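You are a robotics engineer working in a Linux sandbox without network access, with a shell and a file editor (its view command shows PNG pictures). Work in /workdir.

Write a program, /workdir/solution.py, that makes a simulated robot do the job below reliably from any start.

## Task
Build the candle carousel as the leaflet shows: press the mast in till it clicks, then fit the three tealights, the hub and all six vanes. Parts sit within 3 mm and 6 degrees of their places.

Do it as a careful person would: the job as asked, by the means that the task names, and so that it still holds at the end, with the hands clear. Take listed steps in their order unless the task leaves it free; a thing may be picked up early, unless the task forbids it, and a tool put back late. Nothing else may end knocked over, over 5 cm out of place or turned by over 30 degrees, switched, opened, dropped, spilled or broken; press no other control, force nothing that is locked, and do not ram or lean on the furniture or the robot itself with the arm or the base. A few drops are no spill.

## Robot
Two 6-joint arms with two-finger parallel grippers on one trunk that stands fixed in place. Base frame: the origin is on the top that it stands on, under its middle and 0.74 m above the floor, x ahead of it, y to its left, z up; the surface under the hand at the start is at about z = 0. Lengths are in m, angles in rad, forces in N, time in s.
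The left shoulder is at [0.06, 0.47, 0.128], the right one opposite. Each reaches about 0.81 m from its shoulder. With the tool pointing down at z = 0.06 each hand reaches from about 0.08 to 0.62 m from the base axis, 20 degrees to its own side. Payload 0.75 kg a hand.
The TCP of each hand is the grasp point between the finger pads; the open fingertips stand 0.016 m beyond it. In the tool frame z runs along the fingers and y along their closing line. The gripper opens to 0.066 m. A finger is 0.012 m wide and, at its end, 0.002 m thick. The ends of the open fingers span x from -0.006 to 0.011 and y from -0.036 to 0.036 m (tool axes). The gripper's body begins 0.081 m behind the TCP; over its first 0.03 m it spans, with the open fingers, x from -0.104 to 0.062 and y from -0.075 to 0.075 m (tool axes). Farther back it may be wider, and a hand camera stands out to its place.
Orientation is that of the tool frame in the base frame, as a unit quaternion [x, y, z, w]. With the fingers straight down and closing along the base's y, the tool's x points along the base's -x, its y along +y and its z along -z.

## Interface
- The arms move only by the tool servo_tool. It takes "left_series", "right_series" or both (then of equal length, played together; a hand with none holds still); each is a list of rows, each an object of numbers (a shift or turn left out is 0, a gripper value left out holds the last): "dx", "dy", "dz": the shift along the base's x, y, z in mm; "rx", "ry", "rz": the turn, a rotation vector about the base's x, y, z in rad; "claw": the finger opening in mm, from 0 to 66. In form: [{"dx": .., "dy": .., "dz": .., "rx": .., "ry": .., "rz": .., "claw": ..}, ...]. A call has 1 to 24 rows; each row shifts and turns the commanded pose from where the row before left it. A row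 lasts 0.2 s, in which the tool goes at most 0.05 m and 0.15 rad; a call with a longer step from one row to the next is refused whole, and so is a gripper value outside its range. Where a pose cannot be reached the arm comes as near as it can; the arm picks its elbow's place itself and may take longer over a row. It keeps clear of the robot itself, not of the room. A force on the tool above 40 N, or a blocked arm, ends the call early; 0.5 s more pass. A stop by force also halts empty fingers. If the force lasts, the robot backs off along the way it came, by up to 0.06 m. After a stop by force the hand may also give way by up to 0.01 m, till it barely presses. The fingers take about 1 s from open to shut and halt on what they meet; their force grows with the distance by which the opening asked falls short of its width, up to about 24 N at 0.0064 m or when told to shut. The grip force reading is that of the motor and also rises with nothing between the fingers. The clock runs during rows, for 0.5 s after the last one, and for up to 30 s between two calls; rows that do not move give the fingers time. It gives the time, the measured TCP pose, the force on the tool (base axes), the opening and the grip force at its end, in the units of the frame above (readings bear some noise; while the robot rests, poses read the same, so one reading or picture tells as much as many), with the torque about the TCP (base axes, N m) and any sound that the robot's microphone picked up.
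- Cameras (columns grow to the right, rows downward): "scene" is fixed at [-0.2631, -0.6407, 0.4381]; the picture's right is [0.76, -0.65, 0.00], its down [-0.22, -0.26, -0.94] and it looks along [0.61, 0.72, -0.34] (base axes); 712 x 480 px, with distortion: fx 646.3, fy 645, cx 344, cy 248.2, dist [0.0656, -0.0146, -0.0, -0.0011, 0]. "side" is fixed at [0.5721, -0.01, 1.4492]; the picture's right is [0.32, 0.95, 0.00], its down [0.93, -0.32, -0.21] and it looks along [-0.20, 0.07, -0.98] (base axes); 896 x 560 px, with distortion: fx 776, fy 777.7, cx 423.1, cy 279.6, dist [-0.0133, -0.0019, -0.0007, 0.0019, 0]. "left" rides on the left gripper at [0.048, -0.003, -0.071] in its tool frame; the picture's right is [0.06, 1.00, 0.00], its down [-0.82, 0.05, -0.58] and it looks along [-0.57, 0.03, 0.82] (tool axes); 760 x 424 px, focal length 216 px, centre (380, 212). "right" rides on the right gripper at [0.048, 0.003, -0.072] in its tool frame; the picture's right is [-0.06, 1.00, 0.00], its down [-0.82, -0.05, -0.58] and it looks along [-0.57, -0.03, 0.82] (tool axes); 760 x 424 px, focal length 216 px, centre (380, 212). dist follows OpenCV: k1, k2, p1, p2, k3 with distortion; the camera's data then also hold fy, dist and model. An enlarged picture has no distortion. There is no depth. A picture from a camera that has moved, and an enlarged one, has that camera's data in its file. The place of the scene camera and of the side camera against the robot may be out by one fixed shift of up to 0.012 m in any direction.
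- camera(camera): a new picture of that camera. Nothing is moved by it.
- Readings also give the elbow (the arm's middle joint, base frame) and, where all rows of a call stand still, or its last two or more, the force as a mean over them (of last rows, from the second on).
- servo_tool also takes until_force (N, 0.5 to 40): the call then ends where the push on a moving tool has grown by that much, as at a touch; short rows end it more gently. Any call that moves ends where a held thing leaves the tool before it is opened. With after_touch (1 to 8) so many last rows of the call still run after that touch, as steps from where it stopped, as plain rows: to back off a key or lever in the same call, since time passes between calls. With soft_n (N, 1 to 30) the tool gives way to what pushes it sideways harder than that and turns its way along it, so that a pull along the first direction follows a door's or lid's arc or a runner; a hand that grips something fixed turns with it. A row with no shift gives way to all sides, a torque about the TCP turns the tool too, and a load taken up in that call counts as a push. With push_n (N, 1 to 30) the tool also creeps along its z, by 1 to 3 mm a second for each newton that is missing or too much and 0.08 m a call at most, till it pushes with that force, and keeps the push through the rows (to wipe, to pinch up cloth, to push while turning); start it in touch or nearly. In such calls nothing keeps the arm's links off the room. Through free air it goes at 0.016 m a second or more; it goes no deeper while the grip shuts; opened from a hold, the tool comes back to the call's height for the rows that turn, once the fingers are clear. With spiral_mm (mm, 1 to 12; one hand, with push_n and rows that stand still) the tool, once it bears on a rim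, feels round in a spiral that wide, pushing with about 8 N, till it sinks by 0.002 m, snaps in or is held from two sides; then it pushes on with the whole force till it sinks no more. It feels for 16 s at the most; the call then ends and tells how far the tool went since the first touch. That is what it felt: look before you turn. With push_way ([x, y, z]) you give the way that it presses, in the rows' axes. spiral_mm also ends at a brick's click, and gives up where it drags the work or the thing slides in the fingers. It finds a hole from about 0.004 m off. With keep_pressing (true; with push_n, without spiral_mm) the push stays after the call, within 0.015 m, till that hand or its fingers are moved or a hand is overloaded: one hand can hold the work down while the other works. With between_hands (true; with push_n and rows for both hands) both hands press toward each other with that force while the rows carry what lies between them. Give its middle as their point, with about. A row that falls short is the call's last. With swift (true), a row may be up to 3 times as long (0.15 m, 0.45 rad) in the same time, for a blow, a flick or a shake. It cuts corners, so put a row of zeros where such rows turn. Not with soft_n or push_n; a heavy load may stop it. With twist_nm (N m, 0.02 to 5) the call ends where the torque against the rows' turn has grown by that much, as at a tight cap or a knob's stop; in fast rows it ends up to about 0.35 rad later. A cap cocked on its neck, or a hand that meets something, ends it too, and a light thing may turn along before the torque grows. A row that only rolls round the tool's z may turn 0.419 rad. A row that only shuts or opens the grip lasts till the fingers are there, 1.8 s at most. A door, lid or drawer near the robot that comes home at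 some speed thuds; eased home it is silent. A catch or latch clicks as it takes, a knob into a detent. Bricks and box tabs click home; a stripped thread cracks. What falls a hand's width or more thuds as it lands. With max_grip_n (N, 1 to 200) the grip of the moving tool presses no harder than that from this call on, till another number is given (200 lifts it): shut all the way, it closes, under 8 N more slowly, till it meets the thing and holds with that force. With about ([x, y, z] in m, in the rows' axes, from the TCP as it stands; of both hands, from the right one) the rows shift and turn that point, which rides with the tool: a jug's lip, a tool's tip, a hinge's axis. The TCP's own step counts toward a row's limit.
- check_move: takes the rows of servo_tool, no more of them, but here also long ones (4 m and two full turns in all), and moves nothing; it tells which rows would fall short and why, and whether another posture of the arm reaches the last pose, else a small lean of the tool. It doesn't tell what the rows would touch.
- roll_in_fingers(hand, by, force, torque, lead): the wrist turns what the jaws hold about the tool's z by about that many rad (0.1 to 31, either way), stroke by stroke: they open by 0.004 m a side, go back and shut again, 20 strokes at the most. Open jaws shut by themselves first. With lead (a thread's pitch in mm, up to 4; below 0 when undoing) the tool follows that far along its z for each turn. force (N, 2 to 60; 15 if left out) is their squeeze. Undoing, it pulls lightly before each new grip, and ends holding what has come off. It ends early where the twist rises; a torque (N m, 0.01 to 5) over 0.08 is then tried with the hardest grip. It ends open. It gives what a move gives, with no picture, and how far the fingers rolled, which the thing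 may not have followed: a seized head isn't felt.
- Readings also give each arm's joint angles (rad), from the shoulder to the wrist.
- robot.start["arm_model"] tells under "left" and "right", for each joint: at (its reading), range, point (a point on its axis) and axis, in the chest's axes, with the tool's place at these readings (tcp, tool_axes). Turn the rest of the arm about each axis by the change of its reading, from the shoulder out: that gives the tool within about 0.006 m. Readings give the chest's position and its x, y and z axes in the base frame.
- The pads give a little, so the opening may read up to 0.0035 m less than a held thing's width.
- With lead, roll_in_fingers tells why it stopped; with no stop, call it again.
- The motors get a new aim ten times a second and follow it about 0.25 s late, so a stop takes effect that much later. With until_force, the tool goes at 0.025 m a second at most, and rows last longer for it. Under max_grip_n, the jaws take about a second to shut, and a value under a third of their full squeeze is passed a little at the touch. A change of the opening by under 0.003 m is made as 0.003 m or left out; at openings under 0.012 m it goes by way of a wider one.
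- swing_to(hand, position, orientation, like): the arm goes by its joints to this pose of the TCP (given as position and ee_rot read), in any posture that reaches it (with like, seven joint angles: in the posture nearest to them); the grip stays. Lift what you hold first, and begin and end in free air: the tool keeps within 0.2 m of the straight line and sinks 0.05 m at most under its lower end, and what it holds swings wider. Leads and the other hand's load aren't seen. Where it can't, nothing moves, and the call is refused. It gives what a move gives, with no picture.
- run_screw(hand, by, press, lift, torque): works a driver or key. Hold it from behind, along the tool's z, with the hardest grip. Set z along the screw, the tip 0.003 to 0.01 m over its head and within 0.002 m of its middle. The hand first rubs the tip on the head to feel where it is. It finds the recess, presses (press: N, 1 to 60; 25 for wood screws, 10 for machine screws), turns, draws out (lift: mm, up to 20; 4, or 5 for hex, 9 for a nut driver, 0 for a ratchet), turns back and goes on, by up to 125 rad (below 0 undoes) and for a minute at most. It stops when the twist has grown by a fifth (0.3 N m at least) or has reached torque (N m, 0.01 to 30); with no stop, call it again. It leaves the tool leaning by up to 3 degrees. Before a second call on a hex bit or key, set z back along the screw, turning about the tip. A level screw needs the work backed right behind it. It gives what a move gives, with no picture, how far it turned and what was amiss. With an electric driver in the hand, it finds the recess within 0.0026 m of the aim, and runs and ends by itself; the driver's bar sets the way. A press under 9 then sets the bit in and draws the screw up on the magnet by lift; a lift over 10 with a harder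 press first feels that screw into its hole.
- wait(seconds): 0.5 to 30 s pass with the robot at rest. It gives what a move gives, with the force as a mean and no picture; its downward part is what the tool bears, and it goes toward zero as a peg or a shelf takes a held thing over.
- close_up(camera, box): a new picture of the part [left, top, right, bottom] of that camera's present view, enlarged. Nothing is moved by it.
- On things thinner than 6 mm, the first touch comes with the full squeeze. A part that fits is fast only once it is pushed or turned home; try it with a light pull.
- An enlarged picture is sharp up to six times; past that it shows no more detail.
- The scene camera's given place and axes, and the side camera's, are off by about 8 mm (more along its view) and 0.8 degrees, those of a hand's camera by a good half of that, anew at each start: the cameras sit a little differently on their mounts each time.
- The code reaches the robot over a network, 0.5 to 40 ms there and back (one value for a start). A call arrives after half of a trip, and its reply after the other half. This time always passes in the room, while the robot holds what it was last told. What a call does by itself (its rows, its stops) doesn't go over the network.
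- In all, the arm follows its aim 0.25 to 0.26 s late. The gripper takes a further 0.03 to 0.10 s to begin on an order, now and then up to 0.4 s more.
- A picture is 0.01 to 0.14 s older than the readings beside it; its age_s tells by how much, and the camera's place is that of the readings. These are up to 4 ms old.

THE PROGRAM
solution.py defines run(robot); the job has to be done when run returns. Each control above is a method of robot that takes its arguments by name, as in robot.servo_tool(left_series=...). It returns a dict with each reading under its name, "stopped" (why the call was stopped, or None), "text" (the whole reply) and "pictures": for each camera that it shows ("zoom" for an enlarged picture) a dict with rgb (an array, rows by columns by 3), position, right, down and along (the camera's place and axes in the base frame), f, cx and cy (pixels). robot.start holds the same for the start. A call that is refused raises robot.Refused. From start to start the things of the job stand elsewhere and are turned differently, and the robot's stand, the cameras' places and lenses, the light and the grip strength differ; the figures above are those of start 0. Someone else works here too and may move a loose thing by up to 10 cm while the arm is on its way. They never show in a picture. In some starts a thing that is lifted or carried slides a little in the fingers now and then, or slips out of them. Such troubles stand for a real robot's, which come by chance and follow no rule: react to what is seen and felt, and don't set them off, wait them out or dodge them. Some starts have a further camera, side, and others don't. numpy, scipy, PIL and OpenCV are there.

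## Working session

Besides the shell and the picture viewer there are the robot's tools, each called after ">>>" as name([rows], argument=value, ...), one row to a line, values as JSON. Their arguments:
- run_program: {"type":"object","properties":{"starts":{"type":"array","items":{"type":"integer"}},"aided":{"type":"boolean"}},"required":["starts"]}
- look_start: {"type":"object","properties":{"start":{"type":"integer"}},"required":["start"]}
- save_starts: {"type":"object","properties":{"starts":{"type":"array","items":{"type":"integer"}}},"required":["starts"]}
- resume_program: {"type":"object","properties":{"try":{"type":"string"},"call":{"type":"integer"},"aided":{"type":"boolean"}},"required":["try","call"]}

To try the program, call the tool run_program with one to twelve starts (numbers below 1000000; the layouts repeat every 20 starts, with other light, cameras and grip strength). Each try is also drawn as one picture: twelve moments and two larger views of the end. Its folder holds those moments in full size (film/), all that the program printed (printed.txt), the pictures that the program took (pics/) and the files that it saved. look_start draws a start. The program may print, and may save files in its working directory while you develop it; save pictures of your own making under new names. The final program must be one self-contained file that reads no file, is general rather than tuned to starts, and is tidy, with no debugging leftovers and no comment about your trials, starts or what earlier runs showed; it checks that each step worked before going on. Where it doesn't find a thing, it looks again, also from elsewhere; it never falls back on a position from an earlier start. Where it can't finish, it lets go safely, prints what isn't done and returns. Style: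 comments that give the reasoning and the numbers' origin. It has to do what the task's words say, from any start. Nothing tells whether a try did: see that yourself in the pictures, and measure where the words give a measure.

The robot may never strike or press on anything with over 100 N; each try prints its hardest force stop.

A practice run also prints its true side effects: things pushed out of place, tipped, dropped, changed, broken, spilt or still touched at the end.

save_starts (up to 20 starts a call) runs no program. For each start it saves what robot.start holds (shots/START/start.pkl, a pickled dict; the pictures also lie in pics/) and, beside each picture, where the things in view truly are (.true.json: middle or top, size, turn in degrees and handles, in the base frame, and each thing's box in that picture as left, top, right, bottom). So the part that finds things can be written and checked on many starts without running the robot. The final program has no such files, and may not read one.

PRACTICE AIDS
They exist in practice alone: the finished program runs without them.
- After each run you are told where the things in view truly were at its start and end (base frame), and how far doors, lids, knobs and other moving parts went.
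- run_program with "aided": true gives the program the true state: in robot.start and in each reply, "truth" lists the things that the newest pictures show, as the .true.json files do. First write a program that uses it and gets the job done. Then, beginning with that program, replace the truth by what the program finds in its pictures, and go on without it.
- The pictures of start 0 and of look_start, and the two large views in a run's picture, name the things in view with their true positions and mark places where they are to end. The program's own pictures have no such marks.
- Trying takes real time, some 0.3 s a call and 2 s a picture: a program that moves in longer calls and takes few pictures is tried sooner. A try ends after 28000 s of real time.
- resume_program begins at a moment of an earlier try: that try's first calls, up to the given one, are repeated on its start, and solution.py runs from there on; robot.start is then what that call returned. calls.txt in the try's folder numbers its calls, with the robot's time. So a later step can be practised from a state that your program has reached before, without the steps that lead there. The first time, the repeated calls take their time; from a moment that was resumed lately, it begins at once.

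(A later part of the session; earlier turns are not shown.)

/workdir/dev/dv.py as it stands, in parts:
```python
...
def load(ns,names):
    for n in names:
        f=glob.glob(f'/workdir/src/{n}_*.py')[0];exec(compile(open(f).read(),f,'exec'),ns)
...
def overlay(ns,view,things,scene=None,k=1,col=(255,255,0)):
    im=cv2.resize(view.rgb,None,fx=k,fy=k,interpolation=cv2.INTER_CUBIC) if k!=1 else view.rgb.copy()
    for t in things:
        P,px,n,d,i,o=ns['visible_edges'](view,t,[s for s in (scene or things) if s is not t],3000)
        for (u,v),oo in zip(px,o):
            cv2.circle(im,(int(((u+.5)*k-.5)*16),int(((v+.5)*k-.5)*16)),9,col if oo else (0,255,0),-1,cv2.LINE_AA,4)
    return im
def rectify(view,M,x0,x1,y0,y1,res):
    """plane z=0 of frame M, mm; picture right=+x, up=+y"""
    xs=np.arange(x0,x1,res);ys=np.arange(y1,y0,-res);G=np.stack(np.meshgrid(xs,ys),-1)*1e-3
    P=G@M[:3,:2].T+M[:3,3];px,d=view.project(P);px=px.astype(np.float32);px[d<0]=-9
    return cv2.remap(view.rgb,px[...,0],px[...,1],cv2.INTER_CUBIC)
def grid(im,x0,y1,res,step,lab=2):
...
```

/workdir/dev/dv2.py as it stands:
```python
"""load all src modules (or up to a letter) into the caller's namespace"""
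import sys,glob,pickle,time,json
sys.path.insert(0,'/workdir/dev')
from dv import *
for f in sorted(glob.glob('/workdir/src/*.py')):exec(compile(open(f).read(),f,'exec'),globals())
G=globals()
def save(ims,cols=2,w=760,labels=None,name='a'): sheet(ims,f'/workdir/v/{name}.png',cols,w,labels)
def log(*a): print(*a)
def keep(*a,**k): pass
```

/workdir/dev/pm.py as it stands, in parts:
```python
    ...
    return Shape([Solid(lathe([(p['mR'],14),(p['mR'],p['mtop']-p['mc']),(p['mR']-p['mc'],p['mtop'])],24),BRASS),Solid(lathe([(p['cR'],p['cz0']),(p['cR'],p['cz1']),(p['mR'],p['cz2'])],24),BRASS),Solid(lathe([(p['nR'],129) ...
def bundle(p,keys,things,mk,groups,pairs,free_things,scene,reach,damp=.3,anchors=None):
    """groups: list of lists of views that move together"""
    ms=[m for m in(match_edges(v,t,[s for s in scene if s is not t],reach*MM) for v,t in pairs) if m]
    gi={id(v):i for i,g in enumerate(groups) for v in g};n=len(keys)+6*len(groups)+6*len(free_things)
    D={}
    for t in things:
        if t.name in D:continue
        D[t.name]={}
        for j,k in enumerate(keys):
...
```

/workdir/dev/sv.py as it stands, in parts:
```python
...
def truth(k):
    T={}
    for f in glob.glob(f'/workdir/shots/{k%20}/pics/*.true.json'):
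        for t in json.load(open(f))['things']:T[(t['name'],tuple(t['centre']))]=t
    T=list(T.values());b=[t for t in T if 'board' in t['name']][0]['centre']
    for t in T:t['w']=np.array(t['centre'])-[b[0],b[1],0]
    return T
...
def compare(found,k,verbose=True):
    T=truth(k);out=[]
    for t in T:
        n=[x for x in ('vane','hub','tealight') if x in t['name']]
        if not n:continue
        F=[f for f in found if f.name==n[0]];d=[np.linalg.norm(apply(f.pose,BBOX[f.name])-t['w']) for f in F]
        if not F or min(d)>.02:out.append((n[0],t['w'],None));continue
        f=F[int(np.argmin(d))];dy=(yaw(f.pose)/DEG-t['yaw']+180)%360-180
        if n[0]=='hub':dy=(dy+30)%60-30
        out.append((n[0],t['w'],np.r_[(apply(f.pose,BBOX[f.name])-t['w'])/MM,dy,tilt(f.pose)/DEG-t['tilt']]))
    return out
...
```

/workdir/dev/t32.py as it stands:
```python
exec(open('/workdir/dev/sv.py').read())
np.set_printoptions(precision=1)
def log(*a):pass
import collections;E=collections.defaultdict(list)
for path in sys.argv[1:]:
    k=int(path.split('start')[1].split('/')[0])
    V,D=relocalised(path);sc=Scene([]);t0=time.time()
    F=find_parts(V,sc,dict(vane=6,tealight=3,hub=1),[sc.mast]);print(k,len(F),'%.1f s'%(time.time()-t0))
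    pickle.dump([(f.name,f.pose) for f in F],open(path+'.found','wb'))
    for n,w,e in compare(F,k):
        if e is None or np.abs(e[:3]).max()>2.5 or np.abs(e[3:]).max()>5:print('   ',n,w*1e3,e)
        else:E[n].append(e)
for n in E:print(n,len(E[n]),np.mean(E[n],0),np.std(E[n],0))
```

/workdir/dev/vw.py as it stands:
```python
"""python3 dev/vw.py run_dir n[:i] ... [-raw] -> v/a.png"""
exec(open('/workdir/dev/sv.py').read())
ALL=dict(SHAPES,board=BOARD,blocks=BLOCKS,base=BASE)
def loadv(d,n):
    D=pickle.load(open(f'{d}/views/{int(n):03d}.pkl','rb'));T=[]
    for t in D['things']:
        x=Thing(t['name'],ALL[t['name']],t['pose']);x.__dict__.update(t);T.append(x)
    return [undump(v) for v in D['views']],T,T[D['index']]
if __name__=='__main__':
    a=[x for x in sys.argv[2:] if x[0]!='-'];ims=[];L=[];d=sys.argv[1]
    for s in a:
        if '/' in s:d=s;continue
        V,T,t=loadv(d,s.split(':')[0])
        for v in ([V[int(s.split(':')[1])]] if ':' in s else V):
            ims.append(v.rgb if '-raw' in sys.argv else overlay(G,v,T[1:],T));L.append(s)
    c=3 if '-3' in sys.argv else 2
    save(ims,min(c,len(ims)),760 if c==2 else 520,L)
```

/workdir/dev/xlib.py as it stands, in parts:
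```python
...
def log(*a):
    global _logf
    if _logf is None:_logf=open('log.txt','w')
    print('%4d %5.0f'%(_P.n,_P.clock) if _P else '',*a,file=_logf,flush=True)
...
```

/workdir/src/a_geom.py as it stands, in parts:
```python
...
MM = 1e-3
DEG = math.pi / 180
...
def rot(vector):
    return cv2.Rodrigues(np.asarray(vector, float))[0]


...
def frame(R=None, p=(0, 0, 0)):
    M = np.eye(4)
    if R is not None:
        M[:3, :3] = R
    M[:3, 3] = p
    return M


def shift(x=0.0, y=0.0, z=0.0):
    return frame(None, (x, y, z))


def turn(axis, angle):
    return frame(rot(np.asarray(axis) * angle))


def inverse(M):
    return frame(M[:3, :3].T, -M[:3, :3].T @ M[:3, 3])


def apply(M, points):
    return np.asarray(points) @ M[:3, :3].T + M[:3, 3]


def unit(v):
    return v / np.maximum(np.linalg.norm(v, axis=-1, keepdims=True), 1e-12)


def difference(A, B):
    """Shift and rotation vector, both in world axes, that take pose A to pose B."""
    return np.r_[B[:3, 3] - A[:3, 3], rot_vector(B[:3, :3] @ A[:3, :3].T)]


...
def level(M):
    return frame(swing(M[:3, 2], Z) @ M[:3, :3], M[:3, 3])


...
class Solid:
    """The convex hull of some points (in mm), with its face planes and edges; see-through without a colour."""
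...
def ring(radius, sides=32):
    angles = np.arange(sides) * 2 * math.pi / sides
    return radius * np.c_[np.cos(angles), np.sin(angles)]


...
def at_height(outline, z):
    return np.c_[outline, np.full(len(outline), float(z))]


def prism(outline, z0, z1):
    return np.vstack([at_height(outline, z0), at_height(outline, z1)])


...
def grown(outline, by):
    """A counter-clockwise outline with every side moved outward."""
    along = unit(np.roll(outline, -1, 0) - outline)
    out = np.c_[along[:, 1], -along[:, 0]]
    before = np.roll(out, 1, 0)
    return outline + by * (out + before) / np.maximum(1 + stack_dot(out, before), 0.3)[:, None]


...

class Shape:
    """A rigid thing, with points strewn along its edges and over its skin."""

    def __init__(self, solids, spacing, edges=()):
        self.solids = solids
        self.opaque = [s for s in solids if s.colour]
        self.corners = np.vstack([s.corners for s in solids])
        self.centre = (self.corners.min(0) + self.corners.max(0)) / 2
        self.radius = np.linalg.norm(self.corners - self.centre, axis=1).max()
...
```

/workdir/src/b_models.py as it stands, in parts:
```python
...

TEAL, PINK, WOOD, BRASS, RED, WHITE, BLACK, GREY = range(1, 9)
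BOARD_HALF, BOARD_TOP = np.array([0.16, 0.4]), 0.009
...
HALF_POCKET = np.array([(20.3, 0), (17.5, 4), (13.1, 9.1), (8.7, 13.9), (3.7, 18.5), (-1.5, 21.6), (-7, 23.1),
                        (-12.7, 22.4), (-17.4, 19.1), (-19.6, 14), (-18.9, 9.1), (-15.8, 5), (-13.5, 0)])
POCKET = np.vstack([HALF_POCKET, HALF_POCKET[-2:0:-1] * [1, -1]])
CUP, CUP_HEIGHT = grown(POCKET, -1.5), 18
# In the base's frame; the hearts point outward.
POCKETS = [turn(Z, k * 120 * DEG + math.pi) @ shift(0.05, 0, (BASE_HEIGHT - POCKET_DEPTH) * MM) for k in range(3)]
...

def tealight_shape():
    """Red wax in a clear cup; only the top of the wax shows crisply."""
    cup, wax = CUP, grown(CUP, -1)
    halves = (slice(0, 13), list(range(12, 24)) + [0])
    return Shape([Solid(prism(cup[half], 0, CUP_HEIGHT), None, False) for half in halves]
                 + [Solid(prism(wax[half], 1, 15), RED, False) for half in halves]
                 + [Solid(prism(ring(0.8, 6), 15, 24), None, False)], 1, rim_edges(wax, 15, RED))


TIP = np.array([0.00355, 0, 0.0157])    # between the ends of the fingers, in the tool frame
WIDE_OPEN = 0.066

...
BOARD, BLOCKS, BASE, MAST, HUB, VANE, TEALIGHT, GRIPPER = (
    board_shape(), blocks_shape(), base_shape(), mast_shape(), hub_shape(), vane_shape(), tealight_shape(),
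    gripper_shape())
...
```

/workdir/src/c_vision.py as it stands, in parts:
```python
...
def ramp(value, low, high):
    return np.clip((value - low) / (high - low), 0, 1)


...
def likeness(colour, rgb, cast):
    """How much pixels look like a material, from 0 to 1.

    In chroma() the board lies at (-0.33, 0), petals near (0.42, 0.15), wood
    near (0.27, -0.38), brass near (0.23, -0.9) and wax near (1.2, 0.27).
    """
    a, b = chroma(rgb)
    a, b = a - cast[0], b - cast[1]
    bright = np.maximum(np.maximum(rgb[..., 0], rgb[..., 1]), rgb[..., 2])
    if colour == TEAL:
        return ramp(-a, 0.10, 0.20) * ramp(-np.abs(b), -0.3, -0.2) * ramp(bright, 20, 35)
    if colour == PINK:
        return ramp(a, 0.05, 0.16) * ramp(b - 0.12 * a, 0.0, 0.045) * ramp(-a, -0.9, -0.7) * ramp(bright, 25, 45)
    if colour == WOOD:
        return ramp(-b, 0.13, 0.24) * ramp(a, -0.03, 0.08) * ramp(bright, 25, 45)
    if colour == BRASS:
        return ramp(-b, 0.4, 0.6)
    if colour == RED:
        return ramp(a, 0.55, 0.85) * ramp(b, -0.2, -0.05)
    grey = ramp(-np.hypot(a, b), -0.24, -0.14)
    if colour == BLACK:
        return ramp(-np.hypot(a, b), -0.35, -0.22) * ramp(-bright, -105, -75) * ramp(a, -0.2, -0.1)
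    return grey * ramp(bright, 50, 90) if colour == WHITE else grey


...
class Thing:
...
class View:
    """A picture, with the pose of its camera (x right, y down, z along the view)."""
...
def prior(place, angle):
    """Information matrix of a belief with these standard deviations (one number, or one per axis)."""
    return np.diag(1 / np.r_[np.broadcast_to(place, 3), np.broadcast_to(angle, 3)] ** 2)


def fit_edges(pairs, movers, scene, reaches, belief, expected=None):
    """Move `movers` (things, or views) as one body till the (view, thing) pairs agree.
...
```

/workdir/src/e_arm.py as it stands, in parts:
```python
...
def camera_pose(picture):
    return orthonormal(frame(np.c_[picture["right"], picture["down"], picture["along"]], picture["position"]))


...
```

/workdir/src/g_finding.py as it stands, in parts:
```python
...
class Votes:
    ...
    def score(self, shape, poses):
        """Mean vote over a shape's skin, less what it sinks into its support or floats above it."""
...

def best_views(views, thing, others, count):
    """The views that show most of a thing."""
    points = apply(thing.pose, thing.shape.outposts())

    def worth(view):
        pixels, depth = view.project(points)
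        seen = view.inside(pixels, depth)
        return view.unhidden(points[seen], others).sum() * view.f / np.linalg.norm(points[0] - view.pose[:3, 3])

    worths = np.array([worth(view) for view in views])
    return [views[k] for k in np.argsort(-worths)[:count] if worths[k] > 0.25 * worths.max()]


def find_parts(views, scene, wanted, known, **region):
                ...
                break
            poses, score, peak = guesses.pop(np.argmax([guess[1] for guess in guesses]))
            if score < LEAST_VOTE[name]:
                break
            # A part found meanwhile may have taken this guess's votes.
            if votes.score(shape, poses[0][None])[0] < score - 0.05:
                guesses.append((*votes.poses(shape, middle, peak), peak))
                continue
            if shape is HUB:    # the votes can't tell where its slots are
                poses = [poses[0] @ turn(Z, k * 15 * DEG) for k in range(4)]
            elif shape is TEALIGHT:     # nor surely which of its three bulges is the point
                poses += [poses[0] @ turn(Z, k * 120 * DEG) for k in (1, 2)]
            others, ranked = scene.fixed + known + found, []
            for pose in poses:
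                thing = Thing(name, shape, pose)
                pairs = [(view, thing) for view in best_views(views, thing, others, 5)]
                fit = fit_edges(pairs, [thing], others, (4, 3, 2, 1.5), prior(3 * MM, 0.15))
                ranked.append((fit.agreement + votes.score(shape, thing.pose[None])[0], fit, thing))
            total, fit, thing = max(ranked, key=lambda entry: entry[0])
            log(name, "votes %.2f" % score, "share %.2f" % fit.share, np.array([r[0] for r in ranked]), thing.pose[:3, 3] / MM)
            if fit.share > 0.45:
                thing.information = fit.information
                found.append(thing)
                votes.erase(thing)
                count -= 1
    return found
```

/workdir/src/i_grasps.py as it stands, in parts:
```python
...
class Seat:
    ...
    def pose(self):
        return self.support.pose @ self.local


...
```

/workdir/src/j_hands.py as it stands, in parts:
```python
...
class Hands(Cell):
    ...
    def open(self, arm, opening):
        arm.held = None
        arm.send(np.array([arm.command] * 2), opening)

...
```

```bash
cd /workdir; ls runs/*/log.pkl; cat > dev/t36.py <<'E'
exec(open('/workdir/dev/sv.py').read())
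np.set_printoptions(precision=1)
f=sorted(glob.glob('runs/*/log.pkl'))[-1];L=pickle.load(open(f,'rb'));print(f,len(L))
for r in L[:40]:print(r[0],r[2]*1e3,r[3]*1e3,r[4]*1e3)
d=np.array([r[3]-r[4] for r in L]);print(d.mean(0)*1e3,d.std(0)*1e3)
M=np.array([difference(np.eye(4),inverse(r[6])@camera_pose(r[7])) for r in L if r[7]]);print((M-M.mean(0))*1e3)
E
python3 dev/t36.py
```

```text
runs/007_start14/log.pkl
runs/007_start3/log.pkl
runs/008_start3/log.pkl
runs/008_start3/log.pkl 123
w [0. 0. 0. 0. 0. 0.] [-0.6 27.7  3.5 -0.7  2.2 -1.7] [-1.1 29.7  0.2 -1.2  3.5  0.2]
w [0. 0. 0. 0. 0. 0.] [-0.4 27.1  4.3 -0.9  1.7  0.3] [-1.1 29.7  2.2 -1.2  3.5  0.2]
w [0. 0. 0. 0. 0. 0.] [-0.6 26.8  4.6 -0.8  1.7  0.1] [-1.1 29.7  2.2 -1.2  3.5  0.2]
m [ 30.  30. -30.  30.  30.  30.] [ 27.8  34.9 -15.7  25.3  29.4  29.3] [ 26.9  36.7 -16.8  26.8  29.5  26.2]
w [ 30.  30. -30.  30.  30.  30.] [ 28.2  35.3 -16.6  25.2  29.8  29.7] [ 26.9  36.7 -16.8  26.8  29.5  28.2]
w [ 30.  30. -30.  30.  30.  30.] [ 28.1  35.7 -17.5  25.1  30.2  29.8] [ 26.9  36.7 -18.8  26.8  29.5  28.2]
w [ 30.  30. -30.  30.  30.  30.] [ 27.5  35.2 -16.8  27.2  29.1  28.3] [ 28.9  36.7 -18.8  26.8  29.5  28.2]
m [ 31.  31. -31.  31.  31.  31.] [ 27.4  35.6 -17.6  27.1  29.6  28.4] [ 28.9  36.7 -18.8  26.8  29.5  28.2]
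w [ 31.  31. -31.  31.  31.  31.] [ 27.9  35.2 -17.1  27.   29.3  28.8] [ 28.9  36.7 -18.8  26.8  29.5  28.2]
m [ 32.  32. -32.  32.  32.  32.] [ 30.2  36.1 -18.9  26.4  29.7  31.5] [ 30.9  36.7 -20.8  26.8  29.5  31.2]
w [ 32.  32. -32.  32.  32.  32.] [ 30.3  36.3 -19.2  26.4  29.7  31.7] [ 30.9  36.7 -20.8  26.8  29.5  31.2]
m [ 33.  33. -33.  33.  33.  33.] [ 32.3  36.4 -19.1  27.1  30.4  35.4] [ 31.9  36.7 -20.8  26.8  29.5  33.2]
w [ 33.  33. -33.  33.  33.  33.] [ 32.4  36.6 -19.6  27.   30.7  35.7] [ 31.9  38.7 -20.8  26.8  29.5  33.2]
m [ 34.  34. -34.  34.  34.  34.] [ 32.5  36.4 -19.6  31.9  30.4  33.9] [ 31.9  38.7 -20.8  31.8  29.5  33.2]
w [ 34.  34. -34.  34.  34.  34.] [ 32.5  36.5 -19.4  31.9  30.1  33.8] [ 31.9  38.7 -20.8  31.8  29.5  33.2]
m [ 35.  35. -35.  35.  35.  35.] [ 32.5  36.5 -19.4  31.9  30.1  33.8] [ 31.9  38.7 -20.8  31.8  31.5  33.2]
w [ 35.  35. -35.  35.  35.  35.] [ 32.6  36.7 -19.7  31.9  30.2  34. ] [ 31.9  38.7 -20.8  31.8  31.5  33.2]
m [ 36.  36. -36.  36.  36.  36.] [ 35.4  36.7 -18.9  31.4  28.8  36.7] [ 35.9  38.7 -20.8  31.8  31.5  35.2]
w [ 36.  36. -36.  36.  36.  36.] [ 35.6  36.8 -19.5  31.3  29.1  37. ] [ 35.9  38.7 -22.8  31.8  31.5  35.2]
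m [ 37.  37. -37.  37.  37.  37.] [ 35.4  42.  -24.5  32.   37.7  40.1] [ 35.9  43.7 -25.8  31.8  38.5  38.2]
w [ 37.  37. -37.  37.  37.  37.] [ 35.5  42.5 -25.9  31.9  38.5  40.4] [ 35.9  43.7 -27.8  31.8  40.5  38.2]
m [ 38.  38. -38.  38.  38.  38.] [ 35.5  42.5 -25.9  31.9  38.5  40.4] [ 35.9  43.7 -27.8  31.8  40.5  38.2]
w [ 38.  38. -38.  38.  38.  38.] [ 35.8  42.9 -26.8  31.7  38.9  40.9] [ 35.9  43.7 -27.8  31.8  40.5  38.2]
m [ 39.  39. -39.  39.  39.  39.] [ 38.6  43.  -26.3  31.4  37.9  41.6] [ 37.9  43.7 -27.8  31.8  40.5  42.2]
w [ 39.  39. -39.  39.  39.  39.] [ 38.7  43.3 -26.6  31.4  37.9  41.8] [ 37.9  43.7 -29.8  31.8  40.5  42.2]
m [ 40.  40. -40.  40.  40.  40.] [ 38.9  42.4 -26.   36.   37.3  42.2] [ 37.9  45.7 -29.8  36.8  40.5  42.2]
w [ 40.  40. -40.  40.  40.  40.] [ 38.6  43.4 -27.3  37.3  39.4  41.8] [ 37.9  45.7 -29.8  36.8  40.5  42.2]
m [ 37.5  37.5 -37.5  37.5  37.5  37.5] [ 38.5  44.7 -29.1  38.4  41.5  41.6] [ 37.9  45.7 -29.8  38.8  40.5  40.2]
w [ 37.5  37.5 -37.5  37.5  37.5  37.5] [ 38.3  44.5 -28.5  38.5  41.2  41.3] [ 37.9  45.7 -29.8  38.8  40.5  40.2]
m [ 35.  35. -35.  35.  35.  35.] [ 39.3  44.4 -28.   31.7  35.   43.9] [ 37.9  45.7 -29.8  33.8  35.5  40.2]
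w [ 35.  35. -35.  35.  35.  35.] [ 39.1  44.3 -27.2  31.8  34.4  43.5] [ 37.9  45.7 -27.8  33.8  35.5  40.2]
m [ 32.5  32.5 -32.5  32.5  32.5  32.5] [ 36.4  44.1 -27.   32.4  35.   40.6] [ 35.9  45.7 -27.8  33.8  35.5  38.2]
w [ 32.5  32.5 -32.5  32.5  32.5  32.5] [ 36.4  44.2 -26.7  32.4  34.7  40.5] [ 35.9  45.7 -27.8  33.8  35.5  38.2]
m [ 30.  30. -30.  30.  30.  30.] [ 33.9  43.2 -25.4  28.7  32.7  39.1] [ 33.9  45.7 -27.8  29.8  35.5  37.2]
w [ 30.  30. -30.  30.  30.  30.] [ 34.6  43.6 -26.3  26.7  34.2  40.7] [ 33.9  45.7 -27.8  28.8  35.5  37.2]
m [ 27.5  27.5 -27.5  27.5  27.5  27.5] [ 31.   44.  -25.8  27.5  34.1  36.8] [ 30.9  45.7 -27.8  28.8  35.5  33.2]
w [ 27.5  27.5 -27.5  27.5  27.5  27.5] [ 31.1  43.6 -25.   27.6  33.7  36.7] [ 30.9  45.7 -27.8  28.8  33.5  33.2]
m [ 25.  25. -25.  25.  25.  25.] [ 29.5  42.7 -23.7  23.8  31.8  34.2] [ 30.9  45.7 -25.8  24.8  33.5  33.2]
w [ 25.  25. -25.  25.  25.  25.] [ 29.3  42.5 -23.2  23.9  31.4  33.9] [ 28.9  45.7 -25.8  24.8  33.5  33.2]
m [ 22.5  22.5 -22.5  22.5  22.5  22.5] [ 25.5  43.7 -19.1  26.   24.5  27.9] [ 26.9  45.7 -20.8  24.8  24.5  28.2]
[ 0.3 -1.5  1.5 -0.4 -0.8  1. ] [0.8 0.9 1.  1.  1.3 1.3]
[[ 0.  -0.2  0.1  1.4 -1.2 -0.4]
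 [-0.2  0.2  0.1  2.  -0.7  0.8]
 [-0.3  0.1 -0.2  0.2  0.4 -0.7]
 [-0.1  0.1 -0.4  1.   1.  -0.4]
 [ 0.1  0.1  0.2 -1.3 -0.4 -0.1]
 [ 0.2 -0.   0.  -0.6 -1.1  0.2]
 [ 0.2  0.   0.4 -1.   0.2 -0.9]
 [-0.1 -0.2  0.  -0.1  0.5  0.3]
 [ 0.2 -0.  -0.1 -0.2  1.   0.6]
 [ 0.  -0.1 -0.  -0.5 -0.7  0.8]
 [ 0.  -0.1  0.   0.4  1.4  0.5]
 [ 0.1  0.1  0.  -1.4 -0.3 -0.7]]
```

```bash
cd /workdir; cat > dev/t37.py <<'E'
exec(open('/workdir/dev/vw.py').read().split("if __name__")[0])
V,T,t=loadv('runs/015_start25',11);a=overlay(G,V[0],[t],T,k=2)[250:848,480:1040]
V2,T2,t2=loadv('runs/015_start21',15);w,z=V2
fit_edges([(z,T2[2])],[z],T2,(3,2,1),prior(.002,.01))
fit_edges([(z,t2)],[t2],T2,(3,2,1),prior(.002,.02));b=overlay(G,z,[t2],T2,k=2)[150:748,420:1300]
cv2.imwrite('v/a.png',np.hstack([a,b])[...,::-1])
E
python3 dev/t37.py
```

```text
(no output)
```

View /workdir/v/a.png

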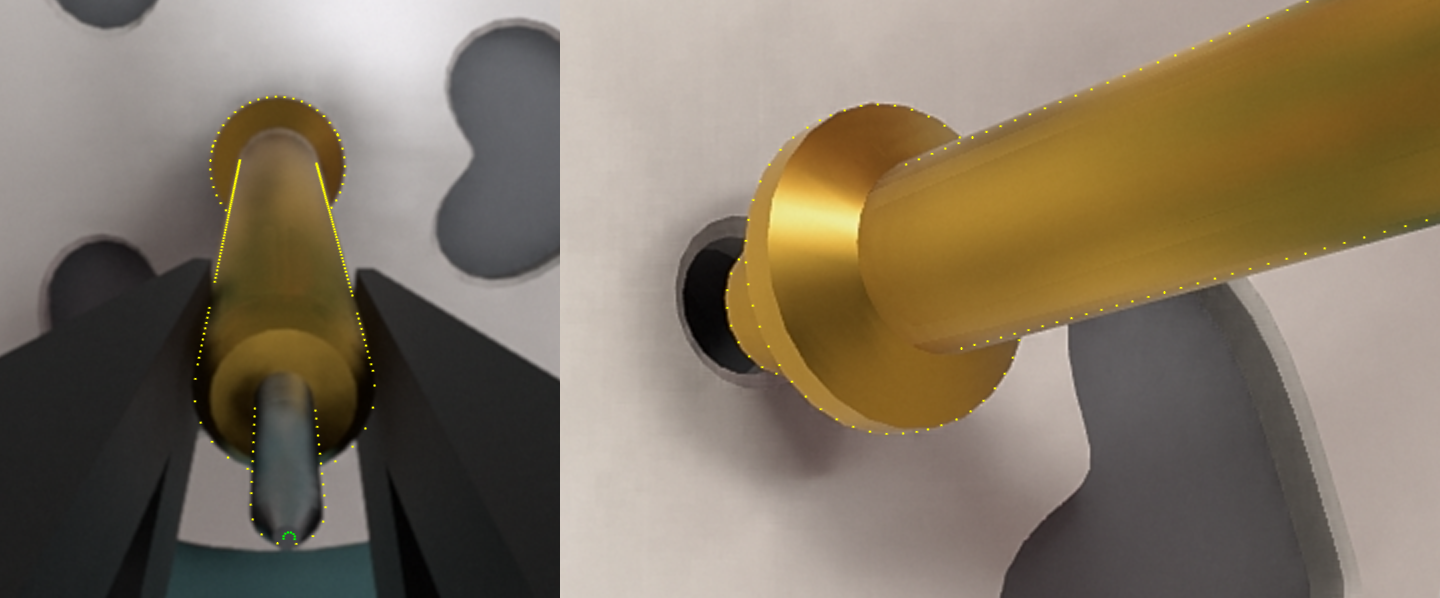

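```bash
cd /workdir; cat > dev/t38.py <<'E'
exec(open('/workdir/dev/vw.py').read().split("if __name__")[0])
Z_=[]
for n in (1,2,3,4,6):
    V,T,t=loadv('runs/015_start25',n);w,z=V;p0=w.pose
    f=fit_edges([(w,x) for x in T[:3]],[w,z],T,(4,3,2,1),prior(.0015,.01));print(n,f.share,difference(p0,w.pose)*1e3);Z_.append(z)
print(t.pose)
tt=[x for x in truth(25) if 'tealight' in x['name']];print([(x['w'],x['yaw'],x['size'] if 'size' in x else x) for x in tt])
M=frame(rot(Z*(55-90)*DEG),[-.126,.292,.009])
pickle.dump(([(z.rgb,z.f,z.middle,z.pose,z.cast) for z in Z_],M),open('/tmp/tz.pkl','wb'))
ims=[]
for h in (14,17):
    for z in (Z_[0],Z_[1],Z_[4]):
        im=grid(rectify(z,M@shift(z=h*MM),-26,26,-26,26,.1),-26,26,.1,2,2)
        for p in POCKET:cv2.circle(im,(int((p[0]+26)*10),int((26-p[1])*10)),2,(255,255,0),-1)
        ims.append(im)
save(ims,3,520)
E
python3 dev/t38.py
```

```text
1 0.9090909090909091 [-0.436  0.299  0.556  1.466 -0.573 -0.776]
2 0.6569178852643419 [ 0.914  0.547  2.122  3.909  5.626 -4.226]
3 0.8695652173913043 [-0.074  0.284  0.4    2.479  2.807 -1.414]
4 0.9824561403508771 [-0.11   0.084  0.919  0.075  1.315 -1.444]
6 0.9012345679012346 [ 0.112  0.047  0.19   2.138  0.989 -0.173]
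[[ 0.808  0.589 -0.    -0.126]
 [-0.589  0.808  0.     0.291]
 [ 0.     0.     1.     0.008]
 [ 0.     0.     0.     1.   ]]
[(array([-0.126,  0.293,  0.021]), 55.0, [0.043, 0.036, 0.024]), (array([-0.181,  0.203,  0.015]), -53.0, [0.043, 0.036, 0.024]), (array([-0.068,  0.364,  0.021]), 113.0, [0.043, 0.036, 0.024])]
```

View /workdir/v/a.png

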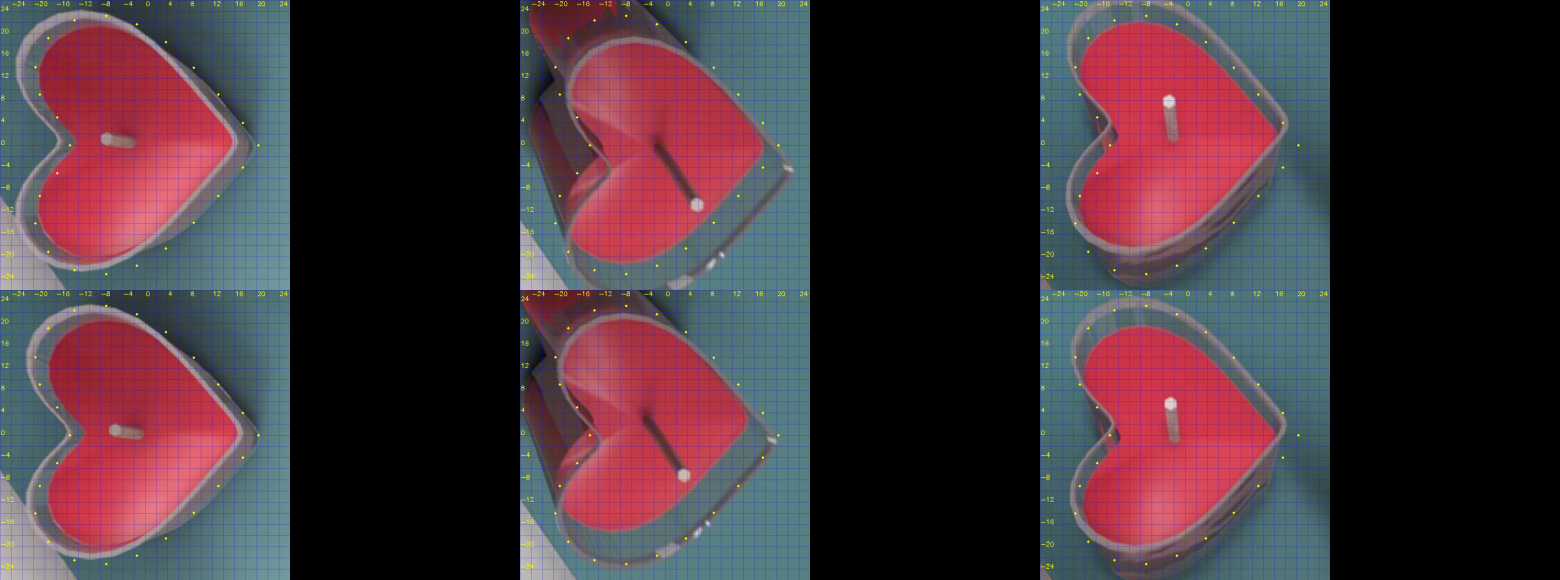

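```bash
cd /workdir; python3 - <<'E'
s=open('/workdir/src/b_models.py').read()
s=s.replace("TEAL, PINK, WOOD, BRASS, RED, WHITE, BLACK, GREY = range(1, 9)","TEAL, PINK, WOOD, BRASS, RED, CLEAR, WHITE, BLACK, GREY = range(1, 10)")
open('/workdir/src/b_models.py','w').write(s)
s=open('/workdir/src/c_vision.py').read()
s=s.replace('''        return ramp(-b, 0.4, 0.6)
''','''        return 0.15 + 0.85 * ramp(-b, 0.2, 0.55)      # its edges mirror what is around
    if colour == CLEAR:
        return ramp(a, -0.22, -0.08) * np.maximum(ramp(a, 0.1, 0.3), ramp(-bright, -170, -130))
''')
open('/workdir/src/c_vision.py','w').write(s)
s=open('/workdir/src/a_geom.py').read()
s=s.replace('''class Shape:''','''def wall_edges(outline, z, side, colour):
    """Edges that show only where the wall below (side 1) or above (-1) them is turned away from the camera (mm)."""
    rim = at_height(outline, z) * MM
    return [(a, b, side * Z, np.cross(unit(b - a), Z), False, colour, None) for a, b in zip(np.roll(rim, 1, 0), rim)]


class Shape:''')
open('/workdir/src/a_geom.py','w').write(s)
E
cat > dev/t39.py <<'E'
exec(open('/workdir/dev/sv.py').read())
src=open('/workdir/dev/pm.py').read();exec(src[src.index('def bundle'):src.index("KB=")])
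ZZ,M=pickle.load(open('/tmp/tz.pkl','rb'));V=[View(dict(rgb=r,f=f,cx=m[0]+.5,cy=m[1]+.5),p,c) for r,f,m,p,c in ZZ]
P=dict(wz=15,rz=18.5,t=.9,tb=.6,**{f'te{i}':-2.2 for i in range(13)})
def outl(p):
    n=grown(POCKET,1)-POCKET;d=np.array([p[f'te{i}'] for i in range(13)]);return POCKET+n*np.r_[d,d[-2:0:-1]][:,None]
def mk(p):
    wax=outl(p);halves=(slice(0,13),list(range(12,24))+[0])
    E=wall_edges(wax,p['wz'],1,RED)+wall_edges(wax,p['rz'],-1,RED)+wall_edges(grown(wax,p['t']),p['rz'],1,CLEAR)+wall_edges(grown(wax,p['tb']),0,-1,CLEAR)
    return Shape([Solid(prism(grown(wax,-.3)[h],1,p['wz']),RED,False) for h in halves],1,E)
t=Thing('t',mk(P),M@shift(-.0012));anch=[(v.pose.copy(),prior(.0005,.002)) for v in V]
keys=list(P)
for r in(2,1.5,1,1,.7,.7,.5,.5,.5):
    s=bundle(P,keys,[t],{'t':(mk,keys)},[[v] for v in V],[(v,t) for v in V],[t],[t],r,.3,anch)
    t.pose=level(t.pose);t.pose[2,3]=.009
print({k:round(P[k],2) for k in keys},s);print(t.pose);print(outl(P)[:13].round(1).tolist());o=grown(outl(P),P['t']);print(o.min(0),o.max(0))
print([difference(a[0],v.pose)*1e3 for a,v in zip(anch,V)])
save([overlay(G,v,[t],k=2)[:760,380:1140] for v in V],3,520)
E
python3 dev/t39.py; cat dev/sheet.py
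```

```text
{'wz': np.float64(14.5), 'rz': np.float64(18.41), 't': np.float64(1.24), 'tb': np.float64(-0.94), 'te0': np.float64(-0.61), 'te1': np.float64(-0.77), 'te2': np.float64(-0.79), 'te3': np.float64(-0.7), 'te4': np.float64(-0.85), 'te5': np.float64(-1.13), 'te6': np.float64(-1.58), 'te7': np.float64(-2.16), 'te8': np.float64(-2.42), 'te9': np.float64(-2.53), 'te10': np.float64(-2.35), 'te11': np.float64(-1.22), 'te12': np.float64(-3.49)} [0.292 0.297 0.041 0.272 0.219 0.187 0.181 0.177 0.161 0.143 0.13  0.153 0.191 0.202 0.193 0.161 0.191]
[[ 0.817  0.577  0.    -0.128]
 [-0.577  0.817 -0.     0.294]
 [-0.    -0.     1.     0.009]
 [ 0.     0.     0.     1.   ]]
[[19.6, 0.0], [16.9, 3.5], [12.5, 8.6], [8.2, 13.4], [3.2, 17.8], [-1.9, 20.6], [-7.1, 21.5], [-11.9, 20.3], [-15.5, 17.5], [-17.0, 13.7], [-16.7, 10.0], [-14.7, 5.6], [-9.7, 0.0]]
[-18.256 -22.757] [21.103 22.757]
[array([-0.073,  0.543, -0.117, -1.423,  0.895,  0.445]), array([ 0.102, -0.691, -0.09 ,  5.398,  6.693,  2.482]), array([ 0.511, -0.161,  0.306,  2.327, -2.847, -3.106]), array([ 0.099,  0.071, -0.334, -2.665, -1.025, -0.648]), array([-0.636,  0.24 ,  0.235, -3.69 , -3.202,  1.86 ])]
import sys,pickle,cv2,numpy as np
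def sheet(ims,out,cols=2,w=760,labels=None):
    L=[]
    for i,im in enumerate(ims):
        h=int(w*424/760);s=min(w/im.shape[1],h/im.shape[0])
        im=cv2.resize(im,None,fx=s,fy=s,interpolation=cv2.INTER_AREA) if abs(s-1)>1e-6 else im.copy()
        c=np.zeros((h,w,3),np.uint8);c[:im.shape[0],:im.shape[1]]=im[:h,:w]
        if labels: cv2.putText(c,str(labels[i]),(5,18),0,.55,(255,255,0),1,cv2.LINE_AA)
        L.append(c)
    while len(L)%cols:L.append(L[0]*0)
    cv2.imwrite(out,np.vstack([np.hstack(L[i:i+cols]) for i in range(0,len(L),cols)])[...,::-1])
if __name__=='__main__':
    d=pickle.load(open(sys.argv[1],'rb'));tags=sys.argv[2].split(',')
    I=[i for i,p in enumerate(d['pics']) if p['tag'] in tags or str(i) in tags]
    sheet([d['pics'][i]['rgb'] for i in I],'/workdir/v/s.png',int(sys.argv[3]) if len(sys.argv)>3 else 2,int(sys.argv[4]) if len(sys.argv)>4 else 760,[f"{i} {d['pics'][i]['tag']}" for i in I])
```

View /workdir/v/a.png

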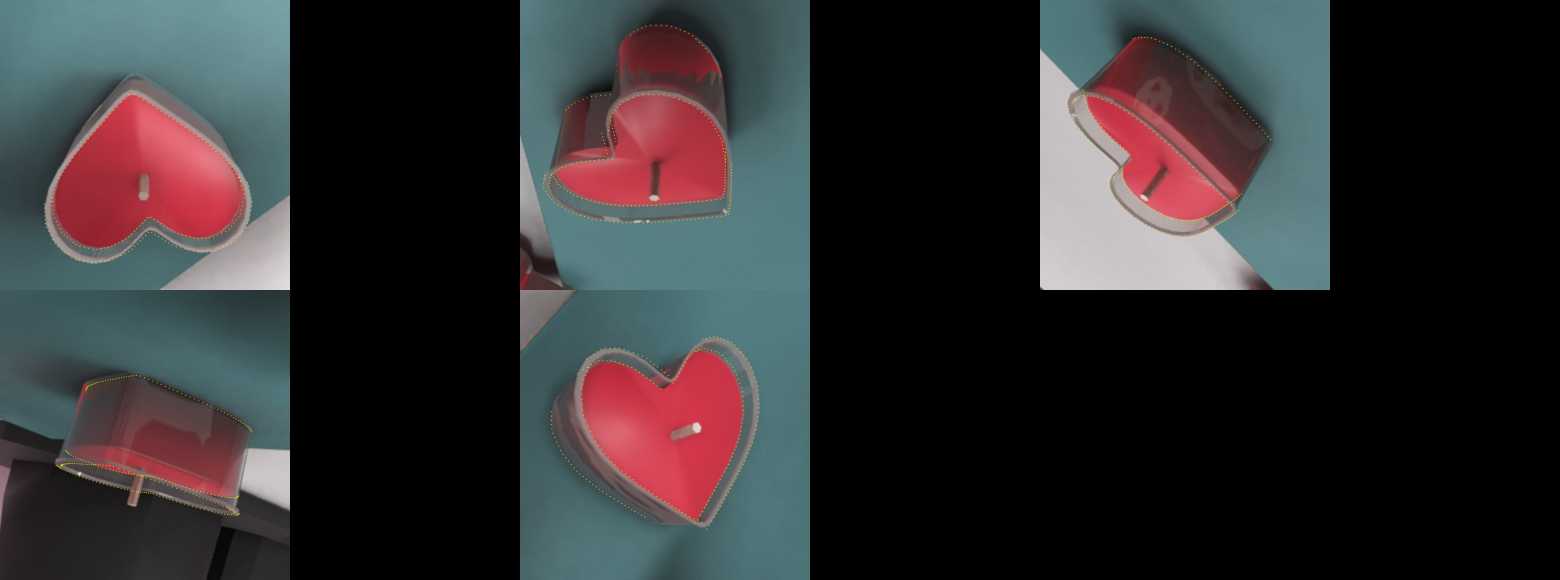

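```bash
cd /workdir; python3 - <<'E'
s=open('/workdir/src/b_models.py').read()
a=s.index("def tealight_shape");b=s.index("TIP = np.array")
s=s[:a]+'''def tealight_shape():
    """Red wax in a clear, tapering cup. The bright red ends at the wax's far edge, and at the cup's near rim."""
    halves = (slice(0, 13), list(range(12, 24)) + [0])
    edges = (wall_edges(CUP, WAX_HEIGHT, 1, RED) + wall_edges(CUP, CUP_HEIGHT, -1, RED)
             + wall_edges(grown(CUP, 1.2), CUP_HEIGHT, 1, CLEAR) + wall_edges(grown(CUP, -1), 0, -1, CLEAR))
    return Shape([Solid(prism(grown(CUP, 0.3)[half], 0, CUP_HEIGHT), None, False) for half in halves]
                 + [Solid(prism(grown(CUP, -1)[half], 1, WAX_HEIGHT), RED, False) for half in halves]
                 + [Solid(prism(ring(0.8, 6), WAX_HEIGHT, 24), None, False)], 1, edges)


'''+s[b:]
s=s.replace('''POCKET = np.vstack([HALF_POCKET, HALF_POCKET[-2:0:-1] * [1, -1]])
CUP, CUP_HEIGHT = grown(POCKET, -1.5), 18
''','''HALF_CUP = np.array([(18.6, 0), (15.9, 3.5), (11.5, 8.6), (7.2, 13.4), (2.2, 17.8), (-2.9, 20.6), (-8.1, 21.5),
                     (-12.9, 20.3), (-16.5, 17.5), (-18, 13.7), (-17.7, 10), (-15.4, 5.4), (-11.2, 0)])
POCKET, CUP = (np.vstack([half, half[-2:0:-1] * [1, -1]]) for half in (HALF_POCKET, HALF_CUP))
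WAX_HEIGHT, CUP_HEIGHT = 14.5, 18.4
''')
open('/workdir/src/b_models.py','w').write(s)
s=open('/workdir/dev/sv.py').read()
s=s.replace("if n[0]=='hub':dy","if n[0]=='tealight':dy=(dy+270)%360-180\n        if n[0]=='hub':dy")
open('/workdir/dev/sv.py','w').write(s)
E
timeout 400 python3 dev/t32.py runs/014_start*/survey.pkl
```

```text
21 9 6.3 s
    tealight [-135.   71.   21.] None
25 10 5.7 s
    vane [-219. -219.   11.] [ 3.4 -0.8 -3.5 -1.4 -7.5]
30 10 5.6 s
    tealight [-170.  306.   18.] [-0.3  0.   1.9 -5.8  5.1]
34 9 5.6 s
    tealight [-164.  240.   20.] None
35 10 5.4 s
    tealight [-68. 140.  21.] [ 0.  -0.1  0.9  1.5  5.3]
36 10 6.2 s
    tealight [-153.  -57.   21.] [  0.3   0.4   0.2  10.3 121.6]
    tealight [-120.  373.   21.] [ 1.6  3.5  3.5  1.7 31.6]
37 10 5.6 s
38 10 6.1 s
    tealight [-152.  272.   21.] [-2.   0.6  2.6  6.2 18.5]
tealight 17 [-0.1  0.2 -0.9  0.1  2.4] [0.4 0.4 0.6 0.9 1.2]
hub 8 [ 0.2  0.2  1.2 -0.1  0.4] [0.2 0.2 0.2 0.3 0.2]
vane 47 [-0.  -0.1 -0.2 -0.1 -0.3] [0.4 0.6 0.5 0.4 1.1]
```

```bash
cd /workdir; python3 - <<'E'
s=open('/workdir/src/g_finding.py').read()
s=s.replace('''def best_views(''','''def settled(shape, pose):
    """A part stood on its flat foot where it is: on the board, on the table, or aslant on the board's edge."""
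    middle = apply(pose, shape.centre)
    upright = frame(level(pose)[:3, :3], [*middle[:2], BOARD_TOP])
    beyond = np.abs(middle[:2]) - BOARD_HALF
    if beyond.max() < 0:
        return upright
    out = np.eye(3)[beyond.argmax()] * np.sign(middle)
    foot = shape.corners[shape.corners[:, 2] < 1.5 * MM] @ upright[:3, :3].T @ out + beyond.max()
    if foot.min() > 0:
        return shift(z=-BOARD_TOP) @ upright
    slope = math.atan2(BOARD_TOP, foot.max())
    edge = upright[:3, 3] - beyond.max() * out
    aslant = frame(rot(slope * np.cross(Z, out)), edge) @ shift(*-edge) @ upright
    return shift(*(middle - apply(aslant, shape.centre))[:2]) @ aslant


def best_views(''')
a=s.index("            if shape is HUB:");b=s.index("            total, fit, thing")
s=s[:a]+'''            anyhow, standing = prior(3 * MM, 0.15), prior([3 * MM, 3 * MM, 0.5 * MM], [0.015, 0.015, 0.15])
            trials = [(pose, anyhow, 0) for pose in poses]
            if shape in (HUB, TEALIGHT):
                # The votes can't tell where the hub's slots are, nor surely which bulge of a heart is its point.
                upright = max(poses, key=lambda pose: pose[2, 2] > 0.8)
                spins = (0, 15, 30, 45) if shape is HUB else range(0, 360, 30)
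                trials += [(settled(shape, upright @ turn(Z, spin * DEG)), standing, 0.15) for spin in spins]
            others, ranked = scene.fixed + known + found, []
            for pose, belief, bonus in trials:
                thing = Thing(name, shape, pose)
                pairs = [(view, thing) for view in best_views(views, thing, others, 5)]
                fit = fit_edges(pairs, [thing], others, (4, 3, 2, 1.5), belief)
                thing.information = fit.information + belief
                ranked.append((fit.agreement + votes.score(shape, thing.pose[None])[0] + bonus, fit, thing))
'''+s[b:]
s=s.replace("                thing.information = fit.information\n                found","                found")
open('/workdir/src/g_finding.py','w').write(s)
E
sed -i 's/^def log(\*a):pass/def log(*a):\n    if a[0]=="tealight":print("       ",*a)/' dev/t32.py; timeout 400 python3 dev/t32.py runs/014_start*/survey.pkl
```

```text
        tealight votes 0.51 share 0.38 [0.7 0.7 0.7 0.7 0.6 0.6 0.6 0.6 0.6 0.4 0.6 0.8 0.8 0.6 0.5 0.6] [-133.2   69.1    8.7]
        tealight votes 0.51 share 0.68 [1.  0.8 0.8 1.  1.2 1.1 0.5 0.6 0.7 0.6 0.3 0.5 0.6 0.6 0.5 0.8] [-70.6 118.5   8. ]
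        tealight votes 0.48 share 0.69 [0.7 1.1 0.6 0.6 1.2 1.1 0.5 0.6 0.6 0.6 0.4 0.5 0.7 0.6 0.5 0.7] [-131.4  -18.     9. ]
        tealight votes 0.40 share 0.46 [0.7 0.5 0.5 0.6 0.6 0.6 0.5 0.6 0.6 0.5 0.6 0.9 0.9 0.6 0.5 0.7] [-133.1   71.9    7.5]
21 10 8.8 s
    tealight [-135.   71.   21.] [ 1.7  0.7 -1.5 -7.5  1.3]
        tealight votes 0.47 share 0.64 [0.9 1.  1.  0.7 1.2 1.1 0.5 0.5 0.7 0.6 0.4 0.7 0.7 0.5 0.5 0.9] [-126.4  292.6    8. ]
        tealight votes 0.45 share 0.64 [1.  1.  0.6 0.6 1.1 1.  0.5 0.5 0.6 0.6 0.4 0.6 0.6 0.6 0.4 0.7] [-67.6 364.7   7.5]
        tealight votes 0.37 share 0.64 [0.8 1.  0.7 0.4 0.5 0.5 0.4 0.4 0.4 0.6 0.6 0.5 0.6] [-177.6  202.7    2. ]
25 10 7.3 s
    vane [-219. -219.   11.] [ 3.4 -0.8 -3.5 -1.4 -7.5]
        tealight votes 0.49 share 0.44 [0.7 0.7 0.7 0.8 0.7 0.6 0.7 0.9 0.9 0.6 0.5 0.5 0.6 0.5 0.6 0.8] [-210.7  -47.3   -1.4]
        tealight votes 0.48 share 0.79 [0.8 1.2 0.8 1.2 1.3 1.2 0.4 0.6 0.6 0.6 0.3 0.4 0.6 0.6 0.4 0.7] [-211.   -44.9   -1.1]
        tealight votes 0.47 share 0.65 [1.  0.7 1.2 0.7 0.5 0.6 0.6 0.5 0.5 0.5 0.7 0.6 0.5 1.1] [-113.1  367.8    8.2]
        tealight votes 0.46 share 0.74 [0.7 1.  0.9 0.7 1.2 0.8 0.6 0.6 0.7 0.6 0.5 0.7 0.8 0.7 0.6 1. ] [-167.1  306.7    5.6]
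30 10 7.8 s
        tealight votes 0.46 share 0.40 [0.6 0.7 0.6 0.6 0.6 0.6 0.6 0.7 0.8 0.6 0.5 0.6 0.7 0.6 0.6 0.7] [-90.5 394.5   7.8]
        tealight votes 0.46 share 0.61 [0.7 0.6 0.6 1.  0.9 0.8 0.5 0.5 0.6 0.6 0.5 0.4 0.7 0.5 0.4 1.1] [-158.7    1.1    7.7]
        tealight votes 0.43 share 0.60 [0.6 0.6 0.5 0.9 1.1 0.9 0.5 0.6 0.6 0.6 0.4 0.5 0.7 0.6 0.5 0.7] [-90.6 390.3   8.6]
        tealight votes 0.36 share 0.46 [0.6 0.6 0.6 0.6 0.6 0.6 0.6 0.7 0.5 0.4 0.4 0.8 0.8 0.7 0.5 0.6] [-159.5  243.2    6.5]
34 10 7.6 s
    tealight [-159.    0.   21.] [ 0.4  1.  -1.3 -5.6  0.5]
    tealight [-164.  240.   20.] [ 0.8  3.3 -2.1  2.  -4. ]
        tealight votes 0.45 share 0.59 [0.8 0.7 0.9 1.1 0.8 0.6 0.6 0.7 0.7 0.6 0.8 0.7 0.5 0.6 0.9] [-68.2 140.4   9.6]
        tealight votes 0.45 share 0.73 [1.1 1.1 1.1 1.1 1.2 1.  0.6 0.6 0.7 0.5 0.4 0.7 0.7 0.6 0.5 1. ] [-135.4  260.6    8.3]
        tealight votes 0.44 share 0.67 [0.8 0.7 1.  1.  1.2 0.6 0.4 0.6 0.6 0.6 0.3 0.7 0.8 0.6 0.5 1. ] [-139.9   22.1    7.4]
35 10 7.4 s
        tealight votes 0.56 share 0.61 [0.9 0.8 0.8 0.7 1.1 0.7 0.5 0.7 0.8 0.7 0.5 0.8 0.7 0.5 0.5 0.8] [-120.3  374.2    8.3]
        tealight votes 0.51 share 0.38 [0.7 0.7 0.7 0.7 0.7 0.6 0.6 0.6 0.6 0.5 0.4 0.6 0.7 0.7 0.5 0.6] [-149.   -61.4    8.6]
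        tealight votes 0.45 share 0.66 [1.  1.  0.9 1.1 1.1 0.5 0.6 0.7 0.6 0.4 0.6 0.7 0.7 0.6 1. ] [-65.8 151.3   7.8]
        tealight votes 0.42 share 0.66 [0.4 0.8 0.6 0.6 1.2 1.  0.5 0.7 0.7 0.6 0.4 0.6 0.6 0.5 0.4 0.9] [-153.4  -56.2    7.5]
36 10 8.3 s
        tealight votes 0.44 share 0.65 [0.7 1.  0.6 0.6 1.1 1.  0.4 0.6 0.7 0.6 0.4 0.6 0.6 0.5 0.4 0.9] [-59.  380.1   8.4]
        tealight votes 0.43 share 0.72 [1.1 1.1 1.1 1.1 1.2 0.9 0.5 0.6 0.7 0.5 0.4 0.6 0.7 0.6 0.5 1.2] [-75.3 285.1   8.8]
        tealight votes 0.38 share 0.71 [0.9 0.6 0.6 0.5 1.1 0.7 0.5 0.5 0.6 0.6 0.4 0.6 0.6 0.6 0.5 0.7] [-166.6  263.3    5.2]
37 10 7.1 s
        tealight votes 0.49 share 0.65 [1.1 0.6 1.1 0.7 1.2 1.  0.6 0.6 0.7 0.5 0.5 0.6 0.6 0.6 0.5 1.1] [-132.1  -21.7    8. ]
        tealight votes 0.44 share 0.72 [0.8 0.7 0.7 0.6 1.2 0.9 0.5 0.6 0.8 0.7 0.5 0.7 0.7 0.6 0.5 1. ] [-152.4  272.6    8.5]
        tealight votes 0.43 share 0.59 [0.7 0.9 0.9 0.5 1.1 0.8 0.5 0.6 0.7 0.5 0.5 0.8 0.7 0.5 0.5 1.1] [-94.  166.8   9.5]
38 10 7.4 s
tealight 21 [-0.1  0.3 -0.8 -0.   0.9] [0.3 0.4 0.6 1.1 1.8]
hub 8 [ 0.2  0.2  1.2 -0.1  0.3] [0.2 0.2 0.2 0.3 0.2]
vane 47 [-0.  -0.1 -0.2 -0.1 -0.3] [0.4 0.6 0.5 0.4 1.1]
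```

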